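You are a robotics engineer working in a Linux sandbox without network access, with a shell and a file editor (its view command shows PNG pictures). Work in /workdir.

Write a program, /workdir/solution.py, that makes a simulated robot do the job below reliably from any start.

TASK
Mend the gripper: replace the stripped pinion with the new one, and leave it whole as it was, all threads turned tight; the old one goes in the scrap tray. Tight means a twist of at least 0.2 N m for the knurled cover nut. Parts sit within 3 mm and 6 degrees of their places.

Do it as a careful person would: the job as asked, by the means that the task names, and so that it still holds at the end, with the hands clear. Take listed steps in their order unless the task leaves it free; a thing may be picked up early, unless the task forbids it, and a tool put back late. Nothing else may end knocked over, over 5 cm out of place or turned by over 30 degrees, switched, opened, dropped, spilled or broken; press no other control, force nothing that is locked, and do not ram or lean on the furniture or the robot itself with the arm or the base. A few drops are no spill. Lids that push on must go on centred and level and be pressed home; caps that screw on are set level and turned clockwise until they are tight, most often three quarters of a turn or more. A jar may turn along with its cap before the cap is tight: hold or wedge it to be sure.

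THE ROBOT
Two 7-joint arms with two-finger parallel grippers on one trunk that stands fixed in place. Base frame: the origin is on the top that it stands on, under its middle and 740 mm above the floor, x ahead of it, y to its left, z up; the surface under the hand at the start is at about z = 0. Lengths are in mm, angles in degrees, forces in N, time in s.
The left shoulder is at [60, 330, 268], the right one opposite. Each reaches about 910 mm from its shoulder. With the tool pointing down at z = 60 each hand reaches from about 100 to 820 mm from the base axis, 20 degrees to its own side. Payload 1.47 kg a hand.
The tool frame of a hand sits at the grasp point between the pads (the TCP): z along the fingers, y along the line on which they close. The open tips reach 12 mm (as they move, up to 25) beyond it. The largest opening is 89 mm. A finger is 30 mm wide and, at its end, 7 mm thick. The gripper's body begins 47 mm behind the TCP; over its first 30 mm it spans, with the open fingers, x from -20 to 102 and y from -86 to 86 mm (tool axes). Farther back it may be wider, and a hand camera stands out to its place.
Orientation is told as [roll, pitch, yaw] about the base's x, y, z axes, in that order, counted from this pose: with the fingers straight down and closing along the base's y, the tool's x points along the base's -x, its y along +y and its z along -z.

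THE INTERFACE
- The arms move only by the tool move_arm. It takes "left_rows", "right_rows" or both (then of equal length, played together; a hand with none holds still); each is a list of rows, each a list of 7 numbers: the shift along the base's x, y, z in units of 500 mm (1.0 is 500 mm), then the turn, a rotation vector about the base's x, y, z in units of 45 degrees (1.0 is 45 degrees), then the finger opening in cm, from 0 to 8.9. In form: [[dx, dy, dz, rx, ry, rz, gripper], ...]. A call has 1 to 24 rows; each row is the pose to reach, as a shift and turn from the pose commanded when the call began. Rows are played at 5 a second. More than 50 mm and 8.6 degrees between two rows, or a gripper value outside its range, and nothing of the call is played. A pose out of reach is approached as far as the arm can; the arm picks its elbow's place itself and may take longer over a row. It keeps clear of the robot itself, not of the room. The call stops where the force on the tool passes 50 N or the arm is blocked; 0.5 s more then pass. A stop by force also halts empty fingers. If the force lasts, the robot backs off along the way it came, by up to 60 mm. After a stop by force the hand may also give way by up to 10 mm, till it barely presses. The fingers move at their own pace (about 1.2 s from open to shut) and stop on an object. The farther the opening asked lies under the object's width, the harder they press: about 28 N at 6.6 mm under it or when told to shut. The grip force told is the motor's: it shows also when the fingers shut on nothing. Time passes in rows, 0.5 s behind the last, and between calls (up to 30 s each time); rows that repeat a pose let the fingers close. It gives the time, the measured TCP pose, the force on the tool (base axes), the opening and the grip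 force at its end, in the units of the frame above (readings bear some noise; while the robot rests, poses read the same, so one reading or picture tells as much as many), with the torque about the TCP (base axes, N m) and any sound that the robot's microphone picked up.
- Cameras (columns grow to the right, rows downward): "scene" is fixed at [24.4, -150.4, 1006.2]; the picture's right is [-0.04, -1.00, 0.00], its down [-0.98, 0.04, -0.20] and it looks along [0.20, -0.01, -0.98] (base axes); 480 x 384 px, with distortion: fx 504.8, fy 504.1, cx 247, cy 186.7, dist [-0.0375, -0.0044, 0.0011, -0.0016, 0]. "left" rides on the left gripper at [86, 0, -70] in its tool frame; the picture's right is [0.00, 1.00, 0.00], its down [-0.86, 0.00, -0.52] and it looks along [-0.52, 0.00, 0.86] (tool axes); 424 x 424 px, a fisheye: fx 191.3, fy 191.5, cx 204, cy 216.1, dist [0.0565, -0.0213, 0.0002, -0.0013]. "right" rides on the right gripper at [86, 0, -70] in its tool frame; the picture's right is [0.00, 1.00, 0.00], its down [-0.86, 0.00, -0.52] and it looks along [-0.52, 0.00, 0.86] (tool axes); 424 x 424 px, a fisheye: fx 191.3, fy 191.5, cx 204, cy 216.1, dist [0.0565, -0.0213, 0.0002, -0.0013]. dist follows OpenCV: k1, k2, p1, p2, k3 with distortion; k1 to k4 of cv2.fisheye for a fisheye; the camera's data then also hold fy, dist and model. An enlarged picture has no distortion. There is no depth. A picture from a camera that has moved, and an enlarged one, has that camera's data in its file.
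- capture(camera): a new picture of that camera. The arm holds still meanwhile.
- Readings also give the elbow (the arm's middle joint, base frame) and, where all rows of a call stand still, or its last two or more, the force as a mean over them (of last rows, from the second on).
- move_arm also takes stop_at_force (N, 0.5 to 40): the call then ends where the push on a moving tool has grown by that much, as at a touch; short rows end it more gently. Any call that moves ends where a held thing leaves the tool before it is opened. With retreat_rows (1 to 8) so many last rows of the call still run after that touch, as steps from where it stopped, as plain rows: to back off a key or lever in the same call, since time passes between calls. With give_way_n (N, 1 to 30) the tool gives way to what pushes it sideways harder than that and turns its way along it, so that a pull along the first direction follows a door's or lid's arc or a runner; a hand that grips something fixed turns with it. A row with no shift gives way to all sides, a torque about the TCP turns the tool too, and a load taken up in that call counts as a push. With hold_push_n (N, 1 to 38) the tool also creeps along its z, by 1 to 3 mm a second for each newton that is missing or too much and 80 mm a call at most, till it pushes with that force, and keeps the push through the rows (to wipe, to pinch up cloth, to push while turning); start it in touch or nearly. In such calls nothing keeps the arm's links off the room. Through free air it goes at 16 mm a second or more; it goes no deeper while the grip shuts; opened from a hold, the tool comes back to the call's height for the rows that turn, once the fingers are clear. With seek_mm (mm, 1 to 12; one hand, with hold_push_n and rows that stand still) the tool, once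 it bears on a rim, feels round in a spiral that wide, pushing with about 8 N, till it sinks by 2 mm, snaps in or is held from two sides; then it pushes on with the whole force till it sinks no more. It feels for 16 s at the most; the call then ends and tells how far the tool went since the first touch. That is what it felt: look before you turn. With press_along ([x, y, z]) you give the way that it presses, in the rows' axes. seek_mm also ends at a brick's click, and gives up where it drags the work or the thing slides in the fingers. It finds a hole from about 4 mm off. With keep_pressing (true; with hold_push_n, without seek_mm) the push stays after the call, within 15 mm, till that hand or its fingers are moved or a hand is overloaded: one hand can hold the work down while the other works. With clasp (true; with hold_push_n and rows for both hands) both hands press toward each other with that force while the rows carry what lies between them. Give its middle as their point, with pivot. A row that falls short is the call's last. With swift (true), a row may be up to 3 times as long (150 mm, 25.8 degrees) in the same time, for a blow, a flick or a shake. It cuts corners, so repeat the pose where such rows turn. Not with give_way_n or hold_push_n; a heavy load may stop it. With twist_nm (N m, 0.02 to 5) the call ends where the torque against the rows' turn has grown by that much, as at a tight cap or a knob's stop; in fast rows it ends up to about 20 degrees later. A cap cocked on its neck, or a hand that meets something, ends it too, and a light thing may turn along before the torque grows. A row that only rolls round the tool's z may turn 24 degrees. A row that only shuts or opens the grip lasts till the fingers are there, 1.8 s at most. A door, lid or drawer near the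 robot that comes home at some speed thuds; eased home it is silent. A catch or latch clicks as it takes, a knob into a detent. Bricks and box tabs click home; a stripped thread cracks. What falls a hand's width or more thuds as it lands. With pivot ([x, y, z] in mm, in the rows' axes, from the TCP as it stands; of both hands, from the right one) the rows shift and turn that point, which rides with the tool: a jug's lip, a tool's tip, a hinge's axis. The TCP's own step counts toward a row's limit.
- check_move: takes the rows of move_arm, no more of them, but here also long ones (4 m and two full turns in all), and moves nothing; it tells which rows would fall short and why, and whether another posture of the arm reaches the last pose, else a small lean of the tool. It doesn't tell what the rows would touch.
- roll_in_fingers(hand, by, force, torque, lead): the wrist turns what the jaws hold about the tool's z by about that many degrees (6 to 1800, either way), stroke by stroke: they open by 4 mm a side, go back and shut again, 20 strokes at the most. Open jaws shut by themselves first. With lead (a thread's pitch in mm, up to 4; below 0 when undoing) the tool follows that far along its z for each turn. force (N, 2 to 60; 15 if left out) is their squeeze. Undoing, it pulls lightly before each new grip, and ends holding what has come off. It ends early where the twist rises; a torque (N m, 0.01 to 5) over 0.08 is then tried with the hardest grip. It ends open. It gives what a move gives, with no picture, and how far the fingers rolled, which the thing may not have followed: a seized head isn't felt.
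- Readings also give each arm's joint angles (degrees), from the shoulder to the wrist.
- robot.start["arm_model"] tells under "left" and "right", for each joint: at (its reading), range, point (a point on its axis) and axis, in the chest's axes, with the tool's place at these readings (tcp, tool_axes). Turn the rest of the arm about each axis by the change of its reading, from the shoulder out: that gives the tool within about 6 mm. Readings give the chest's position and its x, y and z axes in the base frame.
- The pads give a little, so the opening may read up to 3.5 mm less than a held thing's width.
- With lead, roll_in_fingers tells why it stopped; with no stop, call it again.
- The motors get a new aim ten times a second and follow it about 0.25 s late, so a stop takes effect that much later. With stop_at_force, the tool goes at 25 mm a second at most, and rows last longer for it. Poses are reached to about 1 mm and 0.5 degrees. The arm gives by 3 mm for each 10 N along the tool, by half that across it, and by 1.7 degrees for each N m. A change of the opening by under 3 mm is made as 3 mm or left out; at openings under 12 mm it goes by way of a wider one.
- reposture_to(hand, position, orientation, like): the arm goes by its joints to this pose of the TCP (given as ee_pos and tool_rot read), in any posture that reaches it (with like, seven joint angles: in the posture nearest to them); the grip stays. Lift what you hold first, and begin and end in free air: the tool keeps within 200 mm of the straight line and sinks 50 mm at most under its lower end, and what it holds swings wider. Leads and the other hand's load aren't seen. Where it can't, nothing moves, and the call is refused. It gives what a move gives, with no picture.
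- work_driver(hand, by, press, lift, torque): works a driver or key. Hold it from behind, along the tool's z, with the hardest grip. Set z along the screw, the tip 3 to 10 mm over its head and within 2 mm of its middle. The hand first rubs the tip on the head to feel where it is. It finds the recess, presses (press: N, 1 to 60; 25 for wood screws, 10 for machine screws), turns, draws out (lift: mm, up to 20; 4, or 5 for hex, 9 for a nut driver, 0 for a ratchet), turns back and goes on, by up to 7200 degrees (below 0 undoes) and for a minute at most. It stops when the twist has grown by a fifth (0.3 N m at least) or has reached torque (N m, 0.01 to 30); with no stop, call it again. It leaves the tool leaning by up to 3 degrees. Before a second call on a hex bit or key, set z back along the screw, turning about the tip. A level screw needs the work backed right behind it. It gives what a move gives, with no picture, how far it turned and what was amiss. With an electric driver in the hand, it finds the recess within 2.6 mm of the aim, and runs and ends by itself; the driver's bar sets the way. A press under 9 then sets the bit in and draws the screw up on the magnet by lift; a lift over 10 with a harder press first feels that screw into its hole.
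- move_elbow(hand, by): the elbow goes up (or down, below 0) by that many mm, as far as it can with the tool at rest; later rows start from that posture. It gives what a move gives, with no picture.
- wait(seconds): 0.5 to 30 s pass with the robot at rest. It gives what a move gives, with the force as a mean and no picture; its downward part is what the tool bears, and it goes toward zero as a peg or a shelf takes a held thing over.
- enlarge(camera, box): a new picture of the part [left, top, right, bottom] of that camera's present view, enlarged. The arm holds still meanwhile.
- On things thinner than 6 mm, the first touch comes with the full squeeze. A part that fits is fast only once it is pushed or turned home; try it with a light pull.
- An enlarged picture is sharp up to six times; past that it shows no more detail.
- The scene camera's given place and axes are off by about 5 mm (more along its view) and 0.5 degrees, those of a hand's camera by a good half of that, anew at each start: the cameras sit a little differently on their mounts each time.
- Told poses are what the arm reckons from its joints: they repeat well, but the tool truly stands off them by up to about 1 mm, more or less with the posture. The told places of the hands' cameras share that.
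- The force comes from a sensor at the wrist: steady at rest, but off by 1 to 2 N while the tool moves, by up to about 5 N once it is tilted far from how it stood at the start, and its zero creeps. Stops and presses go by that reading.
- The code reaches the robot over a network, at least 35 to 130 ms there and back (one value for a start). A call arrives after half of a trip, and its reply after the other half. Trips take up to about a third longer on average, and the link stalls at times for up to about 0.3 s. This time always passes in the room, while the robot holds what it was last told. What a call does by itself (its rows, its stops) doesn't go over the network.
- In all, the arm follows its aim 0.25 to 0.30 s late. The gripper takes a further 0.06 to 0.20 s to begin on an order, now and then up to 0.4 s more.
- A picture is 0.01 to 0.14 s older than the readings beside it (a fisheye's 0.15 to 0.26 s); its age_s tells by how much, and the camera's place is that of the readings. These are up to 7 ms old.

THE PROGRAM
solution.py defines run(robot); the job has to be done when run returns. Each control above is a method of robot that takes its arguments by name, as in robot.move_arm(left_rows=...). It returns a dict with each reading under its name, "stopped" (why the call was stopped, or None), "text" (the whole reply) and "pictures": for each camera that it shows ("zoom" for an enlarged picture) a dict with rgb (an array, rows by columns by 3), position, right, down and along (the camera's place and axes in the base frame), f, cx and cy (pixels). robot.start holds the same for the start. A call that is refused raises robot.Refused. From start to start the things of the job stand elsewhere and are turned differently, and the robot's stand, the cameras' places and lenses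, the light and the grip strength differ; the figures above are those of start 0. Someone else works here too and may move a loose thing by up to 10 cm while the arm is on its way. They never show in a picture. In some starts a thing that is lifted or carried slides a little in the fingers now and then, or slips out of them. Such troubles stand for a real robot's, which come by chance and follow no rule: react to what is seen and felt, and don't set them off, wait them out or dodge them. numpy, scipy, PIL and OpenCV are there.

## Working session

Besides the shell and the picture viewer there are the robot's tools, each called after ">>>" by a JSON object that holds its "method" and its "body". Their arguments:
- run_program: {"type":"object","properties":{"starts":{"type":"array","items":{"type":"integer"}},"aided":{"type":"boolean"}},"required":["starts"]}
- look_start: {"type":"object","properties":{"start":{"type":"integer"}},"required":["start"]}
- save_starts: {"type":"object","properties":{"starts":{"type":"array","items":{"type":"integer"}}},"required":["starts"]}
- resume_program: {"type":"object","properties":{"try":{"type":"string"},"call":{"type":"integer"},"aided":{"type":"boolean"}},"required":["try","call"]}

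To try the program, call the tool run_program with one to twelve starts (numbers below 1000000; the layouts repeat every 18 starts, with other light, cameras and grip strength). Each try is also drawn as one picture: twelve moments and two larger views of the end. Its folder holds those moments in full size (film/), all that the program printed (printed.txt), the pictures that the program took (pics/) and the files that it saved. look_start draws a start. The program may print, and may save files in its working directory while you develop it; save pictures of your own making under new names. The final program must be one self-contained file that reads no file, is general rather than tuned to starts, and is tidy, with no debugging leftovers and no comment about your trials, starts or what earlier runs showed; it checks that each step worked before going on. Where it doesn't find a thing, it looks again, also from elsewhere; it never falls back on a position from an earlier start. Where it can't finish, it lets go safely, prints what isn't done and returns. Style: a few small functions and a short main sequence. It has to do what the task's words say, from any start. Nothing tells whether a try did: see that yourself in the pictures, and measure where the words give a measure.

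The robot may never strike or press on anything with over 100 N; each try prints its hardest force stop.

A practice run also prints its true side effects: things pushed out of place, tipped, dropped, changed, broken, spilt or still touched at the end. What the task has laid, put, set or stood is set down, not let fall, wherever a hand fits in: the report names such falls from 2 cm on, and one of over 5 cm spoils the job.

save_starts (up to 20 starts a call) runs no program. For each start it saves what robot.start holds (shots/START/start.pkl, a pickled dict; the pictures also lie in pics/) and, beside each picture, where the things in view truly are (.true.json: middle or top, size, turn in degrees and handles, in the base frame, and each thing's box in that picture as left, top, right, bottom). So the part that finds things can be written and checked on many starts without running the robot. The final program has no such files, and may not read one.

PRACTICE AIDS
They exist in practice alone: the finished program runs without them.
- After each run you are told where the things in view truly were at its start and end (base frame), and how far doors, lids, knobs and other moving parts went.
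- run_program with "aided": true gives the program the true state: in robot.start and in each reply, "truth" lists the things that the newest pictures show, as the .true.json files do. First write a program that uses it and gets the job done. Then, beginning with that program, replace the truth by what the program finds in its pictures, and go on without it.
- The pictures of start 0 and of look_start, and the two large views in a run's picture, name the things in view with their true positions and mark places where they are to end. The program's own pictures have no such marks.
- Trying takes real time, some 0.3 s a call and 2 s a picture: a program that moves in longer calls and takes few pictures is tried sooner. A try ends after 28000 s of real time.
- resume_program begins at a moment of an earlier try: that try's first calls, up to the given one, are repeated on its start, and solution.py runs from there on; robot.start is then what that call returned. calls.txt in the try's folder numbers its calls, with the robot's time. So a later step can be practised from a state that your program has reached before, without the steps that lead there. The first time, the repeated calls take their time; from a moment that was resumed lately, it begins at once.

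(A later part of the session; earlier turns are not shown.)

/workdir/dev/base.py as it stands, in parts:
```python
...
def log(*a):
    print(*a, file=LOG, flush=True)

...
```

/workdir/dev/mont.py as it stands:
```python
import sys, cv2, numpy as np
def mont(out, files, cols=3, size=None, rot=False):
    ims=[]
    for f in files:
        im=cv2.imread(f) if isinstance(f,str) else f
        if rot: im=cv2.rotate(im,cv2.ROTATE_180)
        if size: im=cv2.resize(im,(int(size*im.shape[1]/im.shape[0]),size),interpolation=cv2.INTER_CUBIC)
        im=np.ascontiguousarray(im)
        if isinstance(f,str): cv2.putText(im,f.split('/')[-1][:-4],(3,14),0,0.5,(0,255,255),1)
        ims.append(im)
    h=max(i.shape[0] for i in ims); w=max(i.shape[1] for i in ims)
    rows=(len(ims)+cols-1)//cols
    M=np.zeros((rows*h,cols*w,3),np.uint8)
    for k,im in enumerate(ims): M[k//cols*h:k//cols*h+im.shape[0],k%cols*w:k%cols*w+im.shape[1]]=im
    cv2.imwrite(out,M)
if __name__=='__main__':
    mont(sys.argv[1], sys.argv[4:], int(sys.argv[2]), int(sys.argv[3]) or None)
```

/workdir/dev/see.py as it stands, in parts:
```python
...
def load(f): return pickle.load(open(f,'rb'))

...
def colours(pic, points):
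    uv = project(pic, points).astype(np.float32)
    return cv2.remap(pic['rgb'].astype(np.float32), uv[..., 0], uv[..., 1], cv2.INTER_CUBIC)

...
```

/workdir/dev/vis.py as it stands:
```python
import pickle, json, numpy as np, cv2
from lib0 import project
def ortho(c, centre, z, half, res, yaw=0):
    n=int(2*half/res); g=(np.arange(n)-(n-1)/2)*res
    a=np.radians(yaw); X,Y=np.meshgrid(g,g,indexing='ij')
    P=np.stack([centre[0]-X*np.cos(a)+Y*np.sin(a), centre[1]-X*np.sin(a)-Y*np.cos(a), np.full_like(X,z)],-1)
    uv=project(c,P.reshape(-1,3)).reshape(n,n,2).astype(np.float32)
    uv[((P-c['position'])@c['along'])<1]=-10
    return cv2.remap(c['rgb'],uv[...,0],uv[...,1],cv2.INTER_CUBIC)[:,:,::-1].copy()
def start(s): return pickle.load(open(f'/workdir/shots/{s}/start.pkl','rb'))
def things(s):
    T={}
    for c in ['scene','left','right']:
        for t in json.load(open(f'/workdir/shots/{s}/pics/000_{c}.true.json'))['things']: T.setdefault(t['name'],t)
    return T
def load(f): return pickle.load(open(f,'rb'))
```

```bash
cd /workdir; cat solution.py | sed -n '/^def run/,$p'; ls runs/010_start0 runs/009_start11; python3 -c "
import json
print(json.dumps(json.load(open('shots/0/pics/000_scene.true.json')),indent=0)[:2500])" 2>&1 | tr '\n' ' '; ls shots/0 shots/0/pics
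```

```text
def run(robot):
    T = robot.start['truth']
    get = lambda n: sorted([t['centre'] for t in T if t['name'] == n])
    nuts = get('knurled cover nut'); c = np.array(get('gear cover')[0])
    L, R = Hand(robot, 'left'), Hand(robot, 'right')
    for h in (L, R): h.go([h.pos[0], h.pos[1], 400])
    y = min(-430, c[1] - 300)
    try:
        R.read(robot.reposture_to(hand='right', position=[340, float(y), 500], orientation=[0,0,90], like=[70,-42,-62,97,-38,115,100]))
    except robot.Refused as e:
        log('refused', e)
    log(R.pos, R.joints, R.reply['right_elbow'], R.reply['t'])
    h = L
    h.go([c[0]+86, c[1], 380], 0); h.read(robot.wait(seconds=0.5)); log(h.joints)
    shot(h, 'wide')
    for k, box in enumerate([[0,0,212,212],[106,0,318,212],[212,0,424,212],[0,106,212,318],[106,106,318,318],[212,106,424,318]]):
        z = robot.enlarge(camera='left', box=box)['pictures']['zoom']; pickle.dump(z, open(f'tile{k}.pkl','wb'))
    for k, (dx, dy, z, yaw) in enumerate([(0,0,230,0), (0,0,190,90), (0,0,190,180), (40,0,190,225)]):
        try:
            h.go([c[0]+dx, c[1]+dy, z], yaw, opening=36); h.read(robot.wait(seconds=0.5)); shot(h, f'cal{k}', [c[0],c[1],101], 70)
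        except Blocked:
            pass
    if c[1] < -170:
        try:
            h.go([c[0]+20,c[1],190], 200); h.go([nuts[0][0],nuts[0][1],190], 200); log([l for l in h.reply['text'].split('\n') if 'allow' in l])
            h.go([nuts[0][0],nuts[0][1],128], 200); log([l for l in h.reply['text'].split('\n') if 'allow' in l], h.yaw - h.outward(h.pos))
        except Blocked:
            pass
runs/009_start11:
cal0.pkl
cal0.png
cal180.pkl
cal180.png
cal250.pkl
cal250.png
cal90.pkl
cal90.png
calls.txt
cover_before.pkl
cover_before.png
cover_carry.pkl
cover_carry.png
cover_grip.pkl
cover_grip.png
cover_held.pkl
cover_held.png
cover_lies.pkl
cover_lies.png
cover_up.pkl
cover_up.png
empty135.pkl
empty135.png
empty180.pkl
empty180.png
empty90.pkl
empty90.png
emptytop.pkl
emptytop.png
emptyz135.pkl
emptyz135.png
emptyz180.pkl
emptyz180.png
emptyz90.pkl
emptyz90.png
film
film.png
log.txt
nut0_carry.pkl
nut0_carry.png
nut0_held.pkl
nut0_held.png
nut0_lies.pkl
nut0_lies.png
nut1_carry.pkl
nut1_carry.png
nut1_held.pkl
nut1_held.png
nut1_lies.pkl
nut1_lies.png
old_carry.pkl
old_carry.png
old_grip.pkl
old_grip.png
old_lies.pkl
old_lies.png
old_up.pkl
old_up.png
open180.pkl
open180.png
open90.pkl
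open90.png
openz180.pkl
openz180.png
openz90.pkl
openz90.png
pics
printed.txt
solution.py

runs/010_start0:
cal0.pkl
cal0.png
cal1.pkl
cal1.png
cal2.pkl
cal2.png
cal3.pkl
cal3.png
calls.txt
film
film.png
log.txt
pics
printed.txt
solution.py
tile0.pkl
tile1.pkl
tile2.pkl
tile3.pkl
tile4.pkl
tile5.pkl
wide.pkl
wide.png
{ "time_s": 0.0, "things": [ { "name": "gripper jaw", "centre": [ 298.0, -152.0, 105.0 ], "size": [ 88.0, 38.0, 70.0 ], "yaw": -90.0, "tilt": 0, "foot_top_z": [ 70.0, 140.0 ], "box": [ 221, 124, 247, 153 ] }, { "name": "gripper jaw", "centre": [ 312.0, -208.0, 105.0 ], "size": [ 88.0, 38.0, 70.0 ], "yaw": 90.0, "tilt": 0, "foot_top_z": [ 70.0, 140.0 ], "box": [ 271, 121, 298, 144 ] }, { "name": "new pinion", "centre": [ 329.0, -365.0, 13.0 ], "size": [ 36.0, 36.0, 26.0 ], "yaw": 102.0, "tilt": 0, "foot_top_z": [ 0.0, 26.0 ], "box": [ 339, 125, 357, 142 ] }, { "name": "gear cover", "centre": [ 305.0, -180.0, 91.0 ], "size": [ 48.0, 116.0, 20.0 ], "yaw": -90.0, "tilt": 0, "foot_top_z": [ 81.0, 101.0 ], "box": [ 245, 108, 274, 168 ] }, { "name": "knurled cover nut", "centre": [ 258.0, -180.0, 93.0 ], "size": [ 26.0, 26.0, 15.0 ], "yaw": -90.0, "tilt": 0, "foot_top_z": [ 86.0, 101.0 ], "box": [ 254, 152, 268, 167 ] }, { "name": "knurled cover nut", "centre": [ 352.0, -180.0, 93.0 ], "size": [ 26.0, 26.0, 15.0 ], "yaw": -90.0, "tilt": 0, "foot_top_z": [ 86.0, 101.0 ], "box": [ 251, 104, 265, 119 ] }, { "name": "stripped pinion", "centre": [ 305.0, -180.0, 83.0 ], "size": [ 36.0, 36.0, 26.0 ], "yaw": -90.0, "tilt": 0, "foot_top_z": [ 70.0, 96.0 ], "box": [ 255, 131, 264, 139 ] }, { "name": "scrap", "top": [ 227.0, -1.0, 4.0 ], "size": [ 116.0, 86.0 ], "yaw": -79.0 }, { "name": "leaflet", "centre": [ 520.0, -124.0, 133.0 ], "size": [ 420.0, 193.0, 265.0 ], "yaw": -90.0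, "tilt": 0, "foot_top_z": [ 0.0, 265.0 ], "box": [ 122, -13, 343, 99 ] }, { "name": "scrap tray", "centre": [ 227.0, -1.0, 14.0 ], "size": [ 130.0, 100.0, 28.0 ], "yaw": -79.0, "tilt": 0, "foot_top_z": [ 0.0, 28.0 ], "box": [ 133, 157, 207, 219 ] } ] } shots/0:
pics
start.pkl

shots/0/pics:
000_left.json
000_left.png
000_left.true.json
000_right.json
000_right.png
000_right.true.json
000_scene.json
000_scene.png
000_scene.true.json
```

```bash
cd /workdir/dev; python3 mont.py m1.png 4 0 ../runs/010_start{0,1,3,4,6,8,9,10,13,16,17}/wide.png ../shots/4/pics/000_scene.png
python3 - <<'E'
from see import *; from mont import mont
ims=[load(f'../runs/010_start9/tile{k}.pkl')['rgb'][:,:,::-1] for k in range(6)]+[f'../runs/010_start9/cal{k}.png' for k in range(4)]+[f'../runs/009_start11/{n}.png' for n in ('nut0_held','cover_held')]
mont('m2.png',ims,4)
E
```

```text
(no output)
```

View /workdir/dev/m1.png

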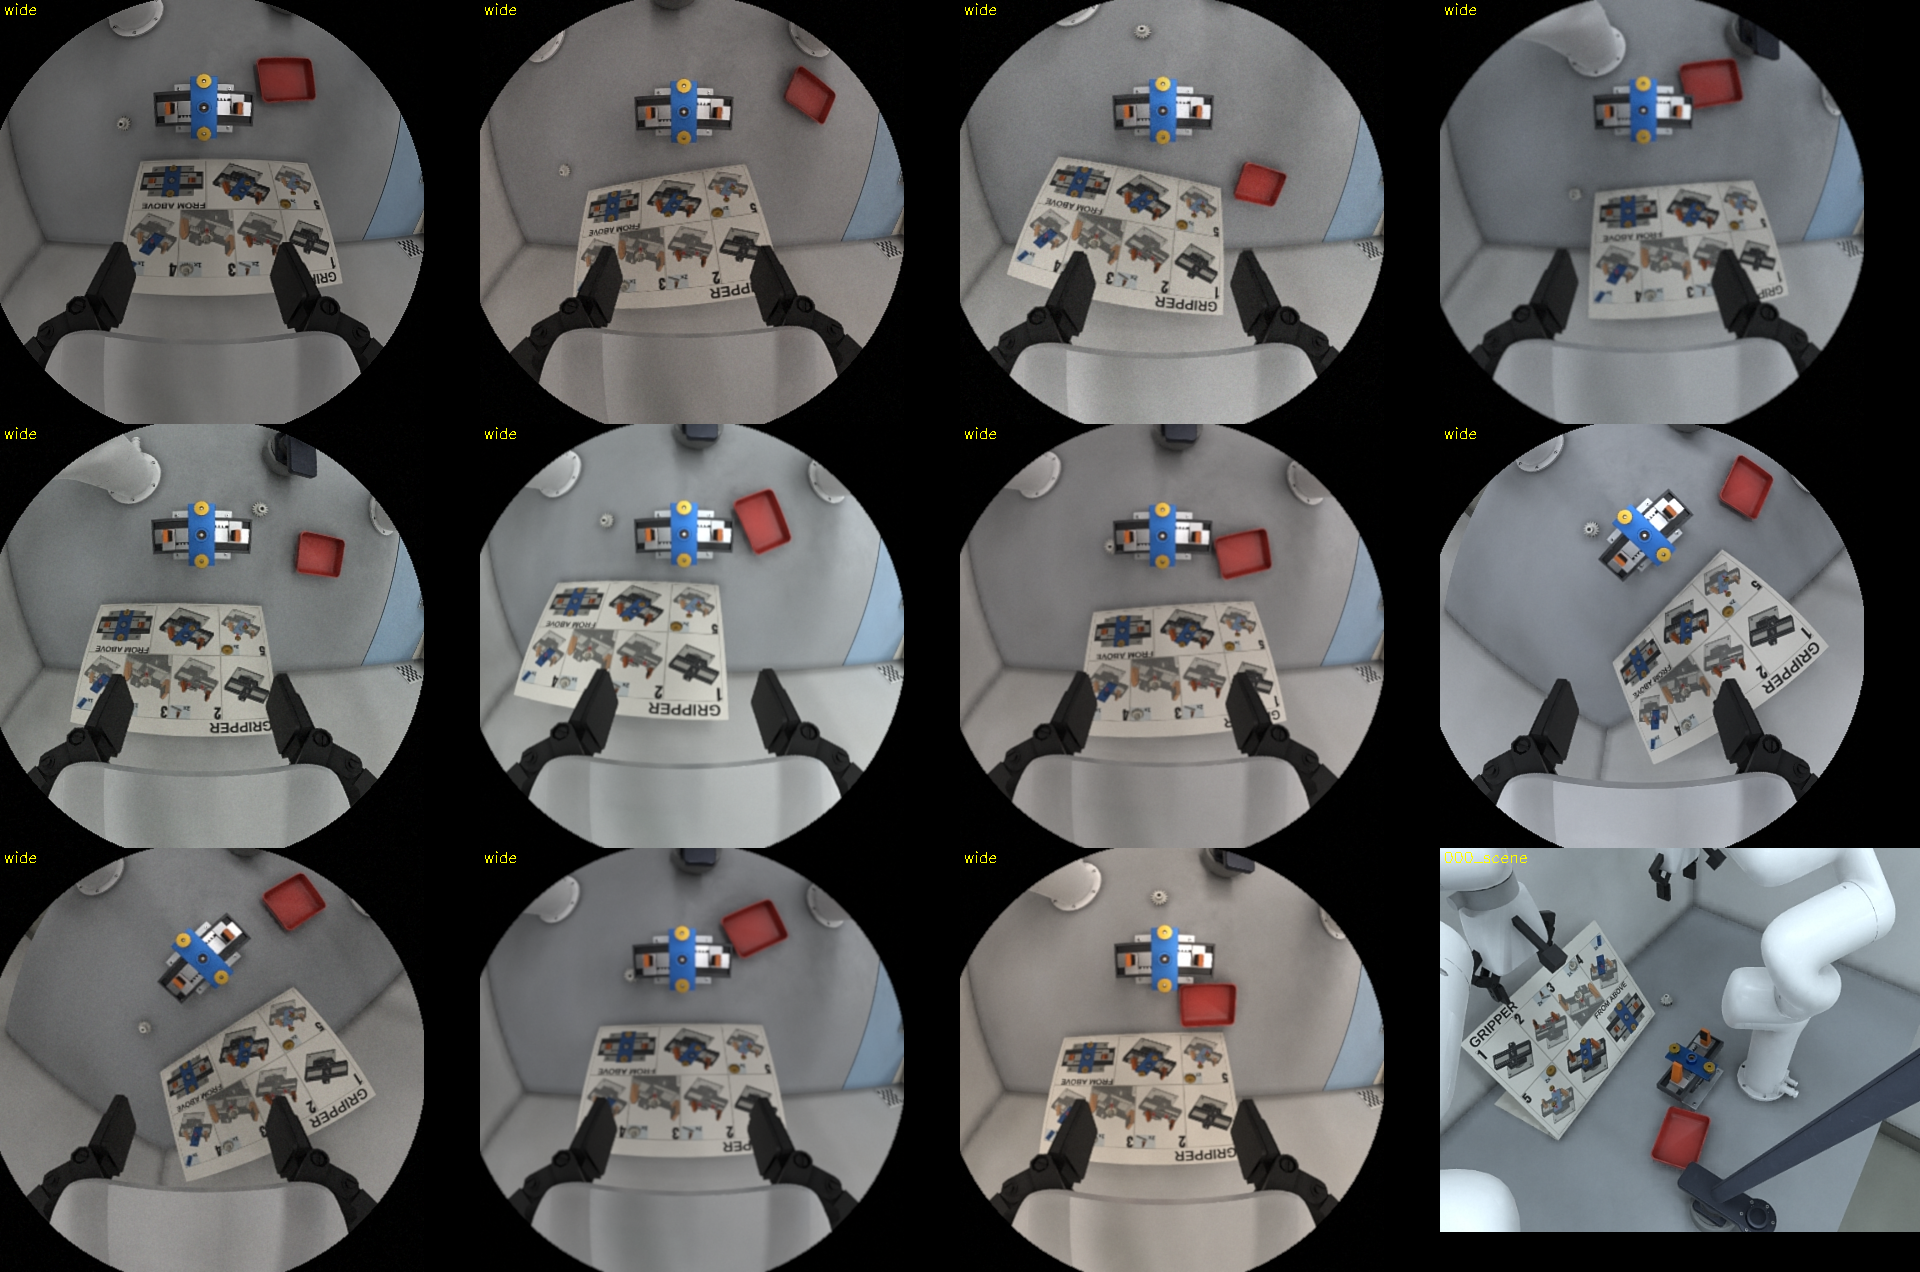

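View /workdir/dev/m2.png

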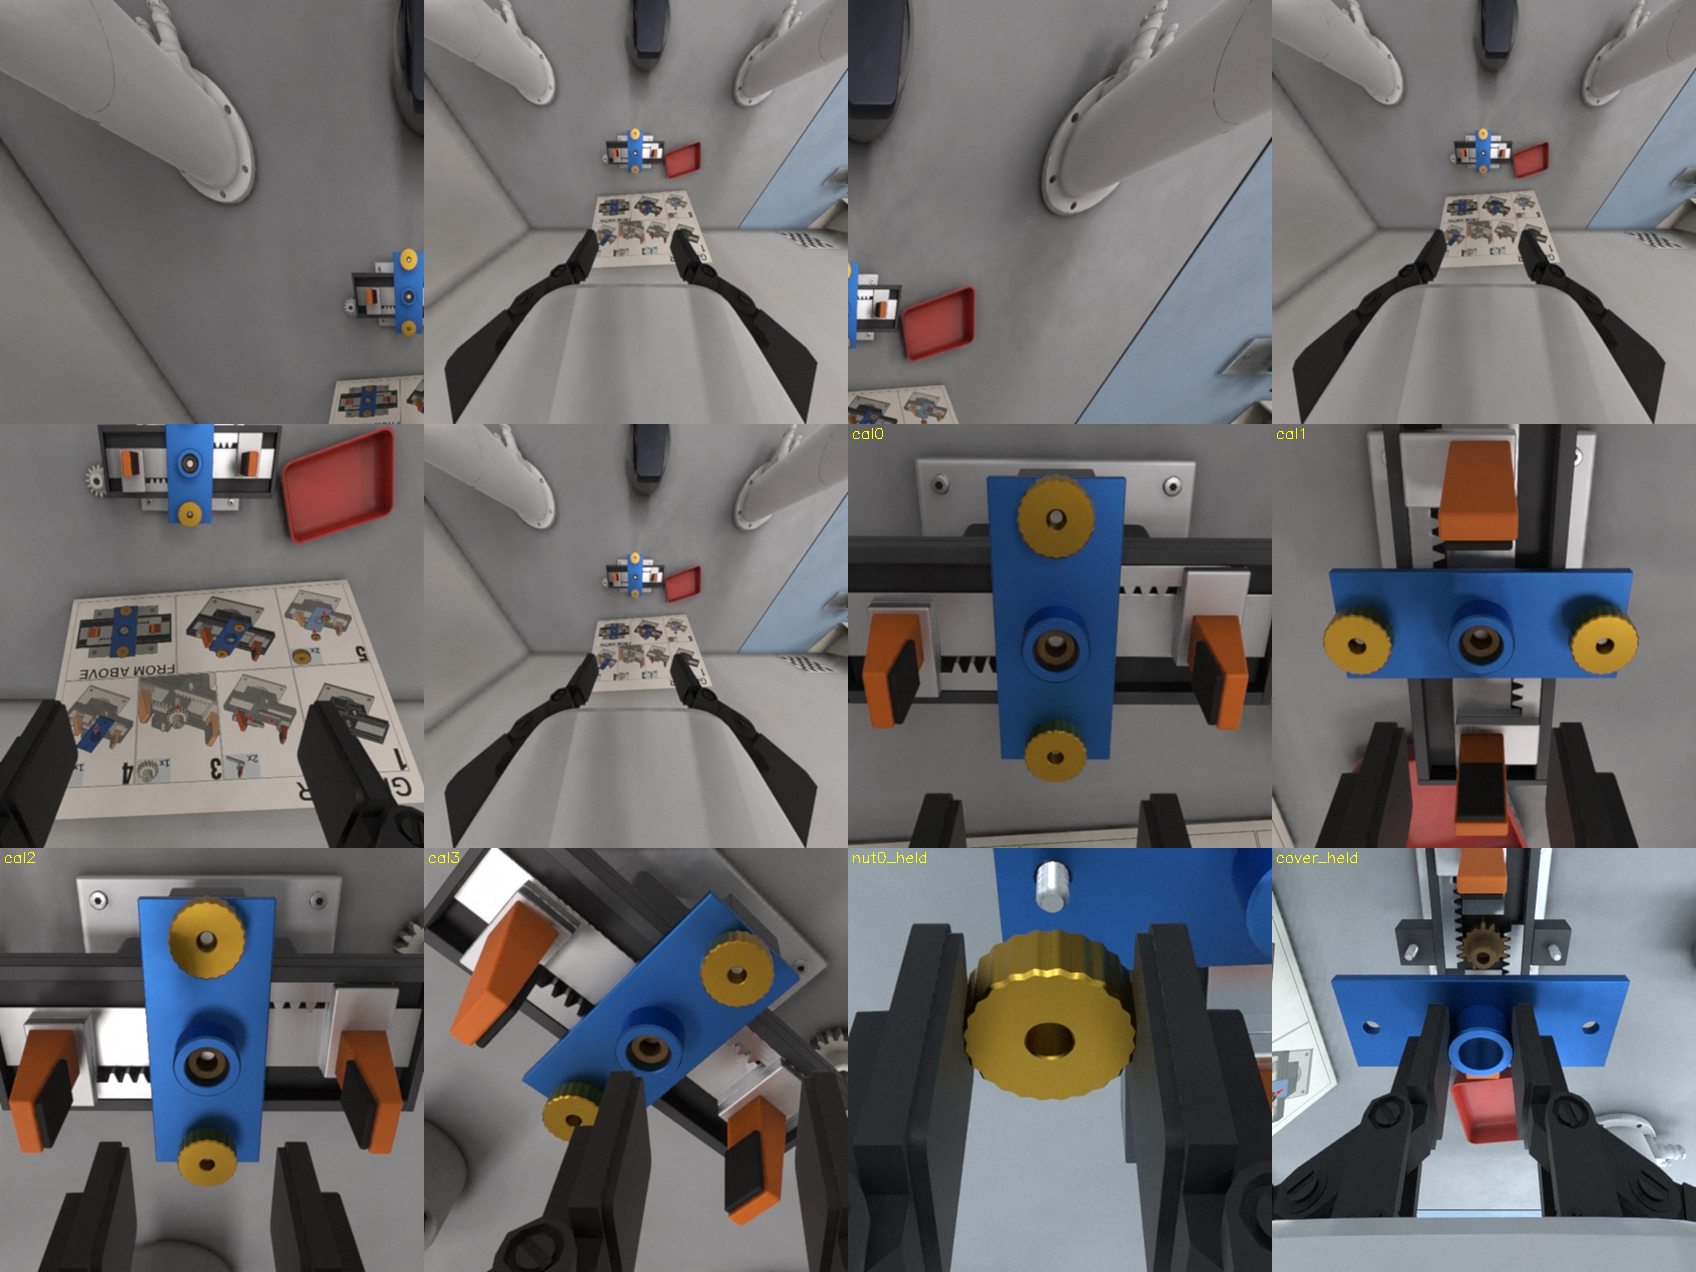

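```bash
cd /workdir; sed -n '/^def truth/,$p' runs/009_start11/solution.py | tail -n +3; cut -c1-210 runs/009_start11/log.txt | head -60
```

```text
def parking(robot, L, R, nut):
    L.go([L.pos[0], L.pos[1], 380]); L.go([nut[0]+130, nut[1]+130, 330], 30); L.go([nut[0]+130, nut[1]+130, 200], 110)
    def probe(tag):
        out = []
        for z in (115, 200):
            s = ''
            for tw in range(-150, 151, 30):
                P = np.array([nut[0], nut[1], z]); turn = L.outward(P) + tw - L.yaw
                d = robot.check_move(left_rows=[[0,0,0,0,0,float(turn/45),3.6], [*map(float,(P-L.pos)/500),0,0,float(turn/45),3.6]])
                s += '.' if 'every row' in d['text'] else 'X'
            out.append(s)
        log(tag, R.pos, R.joints, R.reply['right_elbow'], out)
    probe('start')
    for name, P, like in [('plain', [350,-480,500], [-30,-25,0,100,0,100,150]), ('A', [350,-480,500], [45,-25,-70,100,0,100,100]),
                          ('B', [350,-480,500], [-135,10,110,100,0,100,100]), ('C', [200,-600,500], [-70,-25,0,100,0,100,120])]:
        try:
            R.read(robot.reposture_to(hand='right', position=P, orientation=[0,0,30], like=like)); probe(name)
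        except robot.Refused as e:
            log(name, 'refused', e)
    for P in ([100,0,40],[60,0,40],[0,0,150],[60,-200,40]):
        d = robot.check_move(left_rows=[[*map(float,(np.array(P)+[0,0,200]-L.pos)/500),0,0,0,3.6],[*map(float,(np.array(P)-L.pos)/500),0,0,0,3.6]])
        log(P, d['text'][:150])

def stroke(h, turn, opening, astep=23.5, **kw):
    n = int(np.ceil(abs(turn) / astep))
    return h.play([((0,0,0), (0,0,turn*(i+1)/n), opening) for i in range(n)], **kw)

def undo(h, p):
    h.go([p[0],p[1],190], h.outward(p)-155, opening=36); h.settle([p[0],p[1],125]); h.settle([p[0],p[1],115.5]); h.note('at nut')
    for k in range(9):
        h.shift(opening=18); stroke(h, 310, 18)
        if k >= 6:
            z = h.pos[2]; h.shift((0,0,3), rest=1); h.note('pull')
            if h.pos[2] - z > 1.5: break
            h.shift((0,0,-3))
        h.play([((0,0,0),(0,0,0),36), ((0,0,.86),(0,0,0),36)] + [((0,0,.86),(0,0,-310*(i+1)/14),36) for i in range(14)])
    h.shift((0,0,20)); h.note('off')

def put(h, p, yaw, z, name):
    h.go([h.pos[0],h.pos[1],190]); h.go([p[0],p[1],190], yaw); shot(h, name+'_carry', h.pos-[0,0,15], 40)
    h.go([p[0],p[1],z+6]); h.shift((0,0,-12), step=1.5, stop_at_force=3); h.note('put '+name)
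    h.shift(opening=45); h.go([p[0],p[1],110]); truth(shot(h, name+'_lies', [p[0],p[1],15], 70 if name=='cover' else 30)); h.go([p[0],p[1],190])

def run(robot):
    T = robot.start['truth']
    get = lambda n: sorted([t['centre'] for t in T if t['name'] == n])
    nuts = get('knurled cover nut'); c = get('gear cover')[0]
    L, R = Hand(robot, 'left'), Hand(robot, 'right')
    if c[1] < -170:
        return parking(robot, L, R, nuts[0])
    R.go([R.pos[0], R.pos[1], 420]); R.go([330,-450,480], -90)
    h = L
    h.go([h.pos[0], h.pos[1], 340]); h.go([c[0],c[1],300], 0)
    for yaw in (0, 90, 180, 250):
        h.go([c[0],c[1],200], yaw); shot(h, f'cal{yaw}', [c[0],c[1],101], 70)
    undo(h, nuts[0]); shot(h, 'nut0_held', h.pos-[0,0,15], 30)
    put(h, [c[0]+20,c[1]+160], 180, 30, 'nut0')
    undo(h, nuts[1]); shot(h, 'nut1_held', h.pos-[0,0,15], 30)
    put(h, [c[0]+80,c[1]+160], 180, 30, 'nut1')
    h.go([c[0],c[1],170], 90, opening=38); shot(h, 'cover_before', [c[0],c[1],90], 70)
    h.settle([c[0],c[1],125]); h.settle([c[0],c[1],113]); h.shift(opening=18); h.note('cover grip'); shot(h, 'cover_grip', [c[0],c[1],90], 70)
    h.shift((0,0,20), step=3, stop_at_force=10); h.note('cover up'); truth(shot(h, 'cover_up', [c[0],c[1],110], 70))
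    h.go([c[0],c[1],190]); shot(h, 'cover_held', h.pos-[0,0,25], 70)
    put(h, [c[0]-60,c[1]-200], 90, 32, 'cover')
    for yaw in (180, 90):
        h.go([c[0],c[1],180], yaw, opening=28); shot(h, f'open{yaw}', [c[0],c[1],80], 70); shot(h, f'openz{yaw}', [c[0],c[1],80], 25)
    h.settle([c[0],c[1],125]); h.settle([c[0],c[1],108]); h.shift(opening=8); h.note('old grip'); shot(h, 'old_grip', [c[0],c[1],85], 30)
    h.shift((0,0,30), step=3, stop_at_force=10); h.note('old up'); truth(shot(h, 'old_up', h.pos-[0,0,20], 30))
    put(h, get('scrap tray')[0], 150, 42, 'old')
    for yaw in (180, 135, 90):
        h.go([c[0],c[1],170], yaw); shot(h, f'empty{yaw}', [c[0],c[1],80], 70); shot(h, f'emptyz{yaw}', [c[0],c[1],80], 25)
    h.go([c[0]-86,c[1],190], 180); shot(h, 'emptytop', [c[0],c[1],80], 35)
    h.go([c[0],c[1],190], 90)
[at nut] t=30.7 p=[207.8 -30.1 115.8] r=[0.0, 0.3, -42.2] w=36.0 F=[-0.6 -0.1  0.1] T=[ 0.02 -0.09  0.  ] j3=-11.4 j7=-153.7 
[pull] t=92.6 p=[207.4 -30.1 124. ] r=[0.0, 0.5, -92.5] w=25.7 F=[ 0.   0.2 -0.1] T=[-0.06 -0.01  0.  ] j3=21.7 j7=152.9 
[off] t=93.4 p=[207.9 -30.3 144.2] r=[0.0, 0.4, -92.5] w=25.7 F=[-0.1  0.2  0. ] T=[-0.06 -0.03  0.01] j3=21.5 j7=152.1 
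[put nut0] t=100.5 p=[275.  129.5  29.8] r=[-0.2, -0.1, -180.0] w=25.7 F=[-0.3  0.4  0.2] T=[-0.08 -0.06 -0.01] j3=-11.6 j7=45.8 ["stopped in row 6 (left hand): the force on the tool changed by as much as was a
    ipper jaw [248, -2, 105] y-90 t0; ipper jaw [262, -58, 105] y90 t0; ew pinion [329, -223, 13] y47 t0; ear cover [255, -30, 91] y-90 t0; cover nut [276, 129, 8] y-171 t0; cover nut [302, -30, 93] y-90 t0; ed
[at nut] t=117.3 p=[302.6 -30.1 115.3] r=[0.0, -0.3, -31.2] w=36.0 F=[-0.1  0.2 -0.3] T=[-0.05 -0.01  0.  ] j3=-33.5 j7=-156.8 
[pull] t=178.5 p=[302.2 -30.1 123.9] r=[0.0, -0.1, -81.2] w=26.0 F=[-0.2  0.2 -0.5] T=[-0.05 -0.04  0.  ] j3=18.9 j7=155.5 
[off] t=179.3 p=[302.3 -29.7 143.4] r=[0.0, -0.1, -81.2] w=26.0 F=[-0.1 -0.2  0.2] T=[ 0.01 -0.01  0.  ] j3=19.0 j7=154.6 
[put nut1] t=186.8 p=[335.6 129.7  30.2] r=[0.1, -0.1, -179.9] w=26.0 F=[-0.1  0.4 -0.1] T=[-0.09 -0.02  0.01] j3=-9.2 j7=35.6 ["stopped in row 6 (left hand): the force on the tool changed by as much as was ask
    ipper jaw [248, -2, 105] y-90 t0; ipper jaw [262, -58, 105] y90 t0; ew pinion [329, -223, 13] y47 t0; ear cover [255, -30, 91] y-90 t0; cover nut [276, 129, 8] y-171 t0; cover nut [337, 129, 8] y179 t0; ed 
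[cover grip] t=202.3 p=[254.9 -30.4 112.9] r=[-0.1, 0.2, 90.1] w=26.0 F=[-0.4  0.   0. ] T=[-0.02 -0.07 -0.02] j3=-0.8 j7=-28.4 
[cover up] t=204.3 p=[255.1 -29.4 132.9] r=[-0.1, 0.2, 90.1] w=26.0 F=[-0.1  0.3 -1.2] T=[-0.06 -0.03  0.01] j3=-0.6 j7=-28.4 
    ipper jaw [248, -2, 105] y-90 t0; ipper jaw [262, -58, 105] y90 t0; ew pinion [329, -223, 13] y47 t0; ear cover [255, -29, 111] y-90 t0; cover nut [276, 129, 8] y-171 t0; cover nut [337, 129, 8] y179 t0; ed
[put cover] t=212.8 p=[ 195.  -231.4   32.2] r=[0.0, 0.2, 89.9] w=26.0 F=[ 0.2 -0.2  0.7] T=[0.02 0.07 0.  ] j3=3.1 j7=-12.0 ["stopped in row 7 (left hand): the force on the tool changed by as much as was asked
    ipper jaw [248, -2, 105] y-90 t0; ipper jaw [262, -58, 105] y90 t0; ew pinion [329, -223, 13] y47 t0; ear cover [195, -231, 10] y-90 t0; cover nut [276, 129, 8] y-171 t0; cover nut [337, 129, 8] y179 t0; ed
[old grip] t=228.6 p=[255.1 -30.5 106.9] r=[0.2, -0.1, 89.9] w=16.0 F=[-0.3  0.   0.2] T=[-0.01 -0.04  0.01] j3=-11.1 j7=-28.6 
[old up] t=231.2 p=[255.3 -30.7 137.3] r=[0.1, -0.1, 89.9] w=16.0 F=[-0.3  0.3  0.1] T=[-0.04 -0.04  0.  ] j3=-10.7 j7=-27.9 
    ipper jaw [248, -2, 105] y-90 t0; ipper jaw [262, -58, 105] y90 t0; ew pinion [329, -223, 13] y47 t0; ear cover [195, -231, 10] y-90 t0; cover nut [276, 129, 8] y-171 t0; cover nut [337, 129, 8] y179 t0; ed
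[put old] t=237.9 p=[240.3 221.9  40.7] r=[-0.2, -0.1, 149.9] w=16.0 F=[-0.5 -0.3  0.2] T=[ 0.04 -0.07  0.01] j3=-19.5 j7=13.2 ["stopped in row 7 (left hand): the force on the tool changed by as much as was ask
    ipper jaw [248, -2, 105] y-90 t0; ipper jaw [262, -58, 105] y90 t0; ew pinion [329, -223, 13] y47 t0; ear cover [195, -231, 10] y-90 t0; cover nut [276, 129, 8] y-171 t0; cover nut [337, 129, 8] y179 t0; ed
```

```bash
cd /workdir/dev; python3 - <<'E'
from see import *; from mont import mont
import vis
ims=[]
for s in (0,1,3,4,6,8,9,10,13,16,17):
    p=load(f'../runs/010_start{s}/wide.pkl')
    rgb=cv2.GaussianBlur(p['rgb'].astype(np.float32),(0,0),1)+5
    w=np.log(rgb[...,0]/rgb[...,2]); 
    t=np.median(w[40:160,60:360])
    print(s, np.median(rgb[40:160,60:360].reshape(-1,3),0), [ (t['centre'],t['yaw']) for t in p['truth'] if t['name']=='leaflet'])
    ims.append(cv2.applyColorMap(np.clip((w-t)*128/0.2+128,0,255).astype(np.uint8),cv2.COLORMAP_JET))
mont('m1.png',ims,4)
E
```

```text
0 [96.96272 96.16376 96.74195] [([520.0, -124.0, 133.0], -90.0)]
1 [116.05178  111.595856 110.740875] [([554.0, -18.0, 133.0], -80.0)]
3 [129.87656 130.3672  131.72   ] [([586.0, -210.0, 133.0], -103.0)]
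4 [108.3388   111.396866 117.043045] [([480.0, -136.0, 133.0], -85.0)]
6 [119.81786 122.53122 122.82376] [([464.0, -243.0, 133.0], -91.0)]
8 [140.29877 143.25119 145.62244] [([456.0, -163.0, 133.0], -93.0)]
9 [124.85922 122.25456 122.7455 ] [([518.0, 5.0, 133.0], -85.0)]
10 [131.95918 134.12387 143.11664] [([552.0, 27.0, 133.0], -40.0)]
13 [109.51369 108.34979 109.50763] [([562.0, 15.0, 133.0], -54.0)]
16 [113.90462 114.93025 117.99361] [([504.0, -35.0, 133.0], -90.0)]
17 [148.6765  141.80891 137.0252 ] [([530.0, -189.0, 133.0], -88.0)]
```

View /workdir/dev/m1.png

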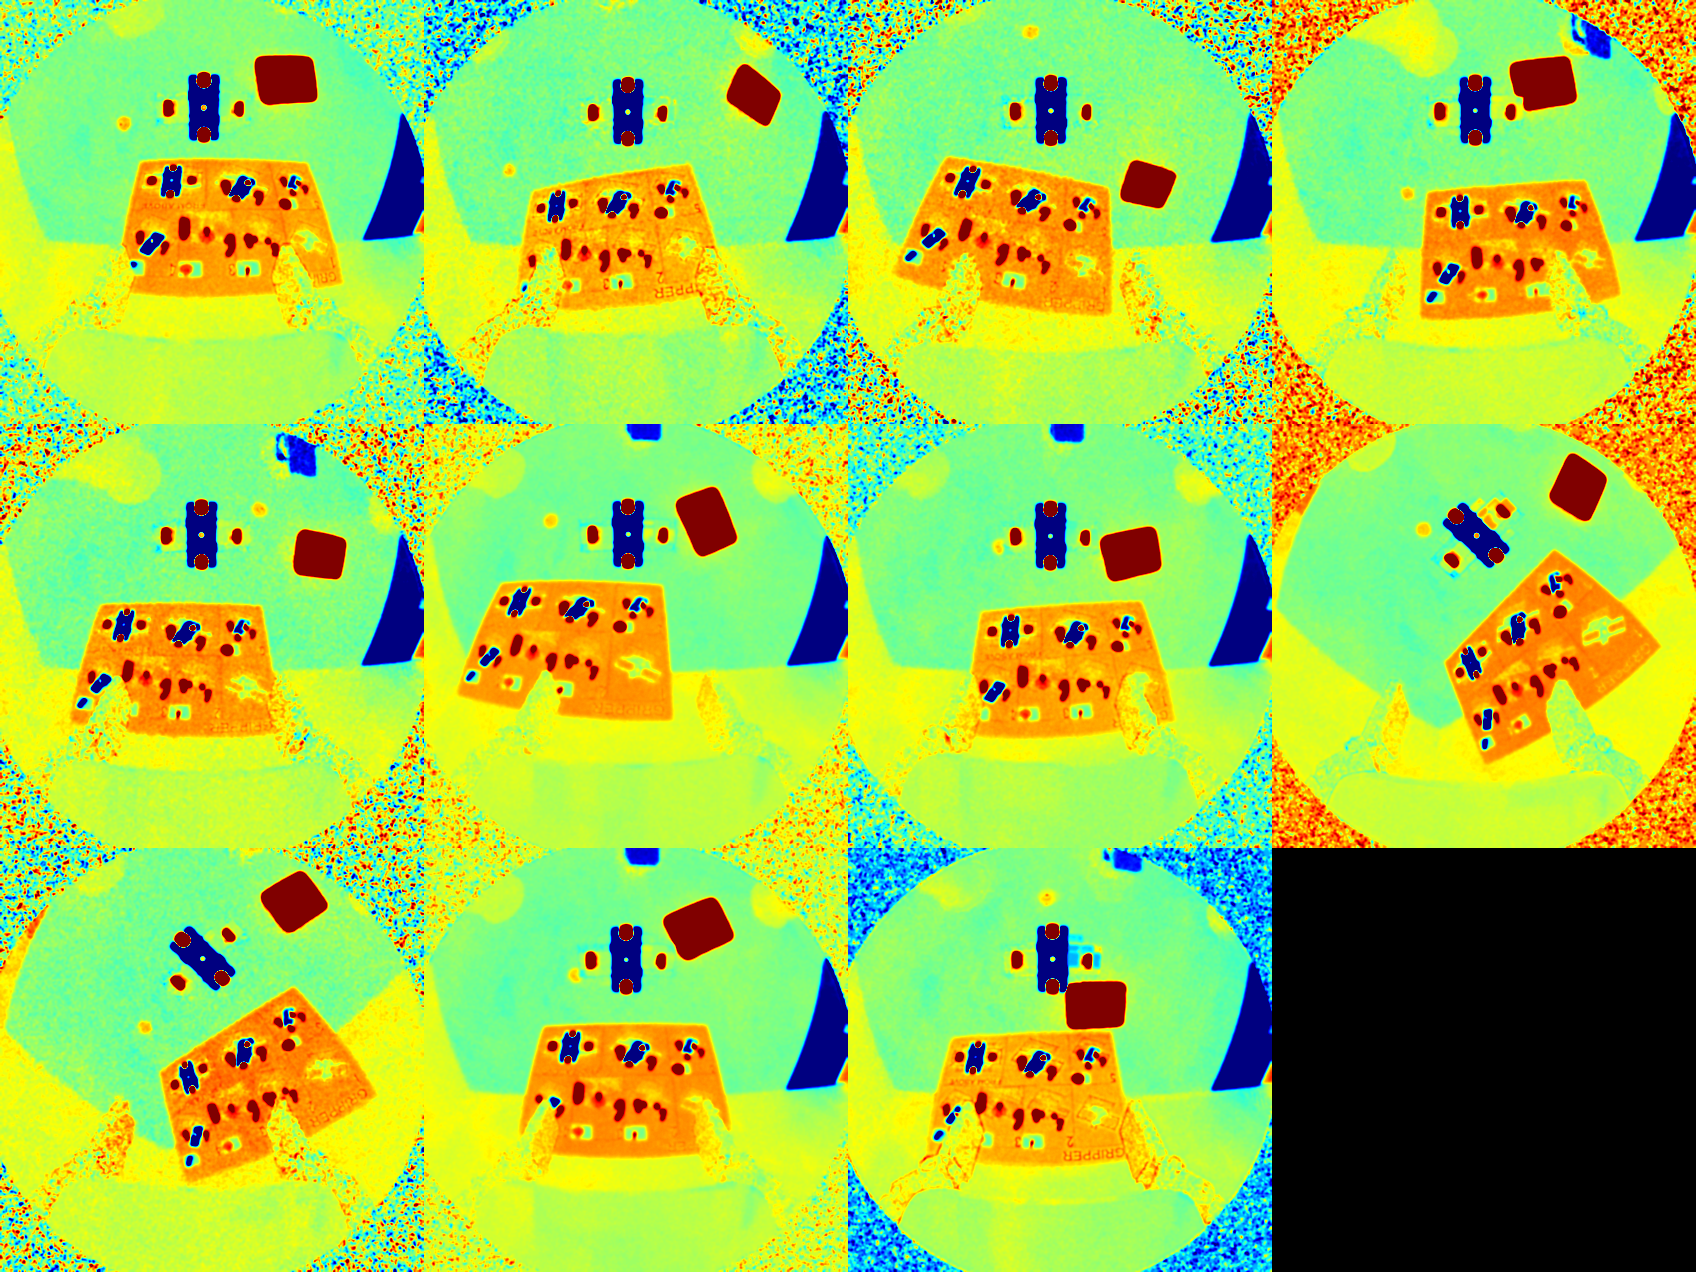

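```bash
mkdir -p /workdir/dev/src; cd /workdir/dev; python3 - <<'E'
import vis, numpy as np, pickle
for s in range(18):
    st=vis.start(s)
    import json
    J=[]
    for c in ['scene','left','right']:
        J+=json.load(open(f'/workdir/shots/{s}/pics/000_{c}.true.json'))['things']
    c=np.array([t['centre'] for t in J if t['name']=='gear cover'][0])
    jaws={tuple((np.array(t['centre'])-c)[:2].tolist()) for t in J if t['name']=='gripper jaw'}
    print(s, jaws, st['left_ee_pos'], st['left_tool_rot'][2], st['right_ee_pos'], st['right_tool_rot'][2])
print([k for k in st]); print({k:v for k,v in st['pictures']['left'].items() if k!='rgb'})
E
cat ../runs/010_start4/log.txt | cut -c1-300
python3 - <<'E'
import sys; sys.path.insert(0,'/workdir/dev')
from see import *
import glob
r='/workdir/runs/009_start11/'
def samp(f,pts):
    p=load(f); c=np.log(colours(p,np.array([pts],float))[0]+10); return np.round(np.c_[c[:,0]-c[:,1],c[:,1]-c[:,2],c.mean(1)],2).tolist()
for s in (0,4,8,10,17):
    p=load(f'/workdir/runs/010_start{s}/wide.pkl'); T={t['name']:t for t in p['truth']}
    c=np.array(T['gear cover']['centre']); n=np.array(T['knurled cover nut']['centre']); u=(n-c)*[1,1,0]/47; v=np.cross([0,0,1],u)
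    print(s,'nut,cover,jaw,tray,trayrim,pin,table',samp(f'/workdir/runs/010_start{s}/wide.pkl',[n+[0,0,8]+8*v,c+23*u-[0,0,5],c+[0,0,49]+62*v,T['scrap']['top'],np.array(T['new pinion']['centre'])+[11,0,-3],c*[1,1,0]-110*u]))
print(samp(r+'old_lies.pkl',[[240+12,222,14],[240,222+12,14],[240-12,222,14],[246,222,30]]))
E
```

```text
0 {(-7.0, 28.0), (7.0, -28.0)} [318.6, -35.9, 386.2] 0.0 [454.4, -468.2, 338.7] 0.1
1 {(-7.0, 28.0), (7.0, -28.0)} [341.3, 191.5, 338.2] 0.0 [372.2, -120.3, 315.6] 0.2
2 {(-7.0, 28.0), (7.0, -28.0)} [374.4, 114.1, 420.0] 0.0 [343.0, -189.9, 338.9] 0.0
3 {(-7.0, 28.0), (7.0, -28.0)} [390.7, 30.9, 295.1] -0.1 [290.6, -262.9, 422.6] 0.0
4 {(-7.0, 28.0), (7.0, -28.0)} [390.7, -26.6, 416.6] 0.0 [374.4, -428.7, 377.7] 0.1
5 {(-7.0, 28.0), (7.0, -28.0)} [364.2, 143.6, 315.6] 0.0 [343.8, -187.5, 366.1] 0.1
6 {(-7.0, 28.0), (7.0, -28.0)} [315.7, -54.9, 396.1] 0.0 [328.7, -421.2, 379.5] 0.0
7 {(-7.0, 28.0), (7.0, -28.0)} [377.1, 105.6, 400.8] 0.0 [356.0, -163.6, 340.4] 0.0
8 {(-7.0, 28.0), (7.0, -28.0)} [368.4, 133.5, 371.6] 0.1 [335.7, -201.6, 386.6] 0.1
9 {(-7.0, 28.0), (7.0, -28.0)} [361.0, 151.2, 345.8] 0.0 [358.0, -157.6, 316.7] 0.1
10 {(-25.0, 14.0), (25.0, -15.0)} [462.0, 22.0, 384.8] 0.0 [322.8, -222.0, 415.3] 0.0
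11 {(-7.0, 28.0), (7.0, -28.0)} [359.5, 155.0, 368.7] 0.1 [362.9, -145.8, 382.3] 0.0
12 {(-7.0, 28.0), (7.0, -28.0)} [363.2, 145.9, 361.7] 0.0 [333.0, -206.7, 356.6] -0.1
13 {(-25.0, 14.0), (25.0, -15.0)} [387.9, 55.2, 295.0] 0.0 [381.7, -261.1, 323.0] -0.1
14 {(-7.0, 28.0), (7.0, -28.0)} [317.7, -43.1, 416.1] 0.0 [338.2, -517.8, 355.5] 0.1
15 {(-7.0, 28.0), (7.0, -28.0)} [377.7, 103.2, 396.3] 0.0 [362.8, -147.3, 377.4] 0.0
16 {(-7.0, 28.0), (7.0, -28.0)} [363.6, 145.4, 378.2] 0.1 [393.2, -243.7, 335.7] 0.2
17 {(-7.0, 28.0), (7.0, -28.0)} [319.1, -28.8, 398.8] 0.1 [280.3, -273.6, 418.8] 0.1
['stopped', 'text', 't', 'left_ee_pos', 'left_tool_rot', 'left_contact_force', 'left_wrist_torque', 'left_width', 'left_grasp_force', 'left_joint angles', 'left_elbow', 'right_ee_pos', 'right_tool_rot', 'right_contact_force', 'right_wrist_torque', 'right_width', 'right_grasp_force', 'right_joint angles', 'right_elbow', 'chest position', 'chest axes', 'pictures', 'arm_model']
{'position': array([232.7, -28.8, 469.6]), 'right': array([ 2.e-04,  1.e+00, -4.e-04]), 'down': array([0.8563, 0.    , 0.5167]), 'along': array([ 5.167e-01, -4.000e-04, -8.562e-01]), 'f': 191.3, 'cx': 204.0, 'cy': 216.1, 'fy': 191.5, 'dist': array([ 0.0565, -0.0213,  0.0002, -0.0013]), 'model': 'fisheye', 'age_s': 0.216}
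[ 340.3 -530.3  500.2] [56.1, -39.8, -46.4, 84.8, -32.5, 120.4, 89.2] [3.2, -483.9, 515.7] 4.7
[61.3, 35.7, 13.9, 42.2, -8.3, 102.8, -109.2]
[BLOCKED] t=12.3 p=[ 204.7 -229.8  211.7] r=[0.0, 0.1, 40.7] w=36.5 F=[ 0.   0.  -0.2] T=[0.01 0.01 0.  ] j3=10.2 j7=-61.3 ['left hand out of reach, approached as far as the arm can: row 6 (row 6: the arm would meet the other arm; short by 2.0 mm and 4.0 degrees)']
[BLOCKED] t=13.2 p=[ 204.8 -229.7  211.3] r=[0.0, 0.1, 41.3] w=36.5 F=[0.  0.1 0. ] T=[-0.01  0.    0.  ] j3=10.2 j7=-60.6 ['left hand out of reach, approached as far as the arm can: row 1 (row 1: the arm would meet the other arm; short by 1.0 mm and 7.0 degrees)']
["left joints allow a turn about the tool's z of: [110.0, -80.0]"]
["left joints allow a turn about the tool's z of: [120.0, -100.0]"] 100.23203607993693
0 nut,cover,jaw,tray,trayrim,pin,table [[0.1599999964237213, 0.4300000071525574, 4.679999828338623], [-0.6100000143051147, -0.5, 4.429999828338623], [0.019999999552965164, 0.0, 5.420000076293945], [0.8399999737739563, 0.07999999821186066, 4.260000228881836], [0.0, 0.029999999329447746, 4.449999809265137], [-0.019999999552965164, 0.009999999776482582, 4.690000057220459]]
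4 nut,cover,jaw,tray,trayrim,pin,table [[0.17000000178813934, 0.46000000834465027, 4.820000171661377], [-0.6899999976158142, -0.5199999809265137, 4.5], [-0.009999999776482582, -0.009999999776482582, 5.460000038146973], [0.7699999809265137, 0.03999999910593033, 4.400000095367432], [-0.009999999776482582, 0.0, 4.829999923706055], [-0.03999999910593033, -0.05000000074505806, 4.849999904632568]]
8 nut,cover,jaw,tray,trayrim,pin,table [[0.1899999976158142, 0.8799999952316284, 4.909999847412109], [-0.6700000166893005, -0.5, 4.739999771118164], [0.019999999552965164, 0.009999999776482582, 5.539999961853027], [0.7200000286102295, 0.03999999910593033, 4.760000228881836], [-0.019999999552965164, 0.029999999329447746, 5.0], [-0.03999999910593033, -0.009999999776482582, 5.03000020980835]]
10 nut,cover,jaw,tray,trayrim,pin,table [[0.1899999976158142, 0.8299999833106995, 4.989999771118164], [-0.6800000071525574, -0.5400000214576721, 4.75], [0.009999999776482582, 0.0, 5.590000152587891], [0.8299999833106995, 0.0, 4.590000152587891], [-0.019999999552965164, -0.0, 4.940000057220459], [-0.03999999910593033, -0.05000000074505806, 4.96999979019165]]
17 nut,cover,jaw,tray,trayrim,pin,table [[0.27000001072883606, 0.8700000047683716, 5.0], [-0.5899999737739563, -0.4300000071525574, 4.78000020980835], [0.03999999910593033, 0.019999999552965164, 5.559999942779541], [0.8799999952316284, 0.10000000149011612, 4.570000171661377], [0.05000000074505806, 0.07999999821186066, 5.119999885559082], [0.03999999910593033, 0.05000000074505806, 4.989999771118164]]
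[[0.17000000178813934, 0.3400000035762787, 4.349999904632568], [0.17000000178813934, 0.3400000035762787, 4.849999904632568], [0.5199999809265137, -0.009999999776482582, 4.78000020980835], [-0.009999999776482582, 0.15000000596046448, 2.609999895095825]]
```

```bash
cd /workdir/dev; ls ../runs/003_start0/*.pkl; python3 mont.py m2.png 4 0 ../runs/009_start11/{nut0_lies,nut1_carry,cover_grip,cover_lies,old_grip,old_up,old_lies,openz90}.png ../runs/003_start0/pin*_z.png
```

```text
../runs/003_start0/leaf.pkl
../runs/003_start0/leaf0.pkl
../runs/003_start0/leaf1.pkl
../runs/003_start0/leaf2.pkl
../runs/003_start0/leaf3.pkl
../runs/003_start0/leaf4.pkl
../runs/003_start0/leaf5.pkl
../runs/003_start0/leaf6.pkl
../runs/003_start0/near.pkl
../runs/003_start0/near_z.pkl
../runs/003_start0/near_z2.pkl
../runs/003_start0/near_z3.pkl
../runs/003_start0/pin.pkl
../runs/003_start0/pin2.pkl
../runs/003_start0/pin2_z.pkl
../runs/003_start0/pin_z.pkl
../runs/003_start0/side.pkl
../runs/003_start0/top.pkl
../runs/003_start0/top_z.pkl
../runs/003_start0/z_scene.pkl
```

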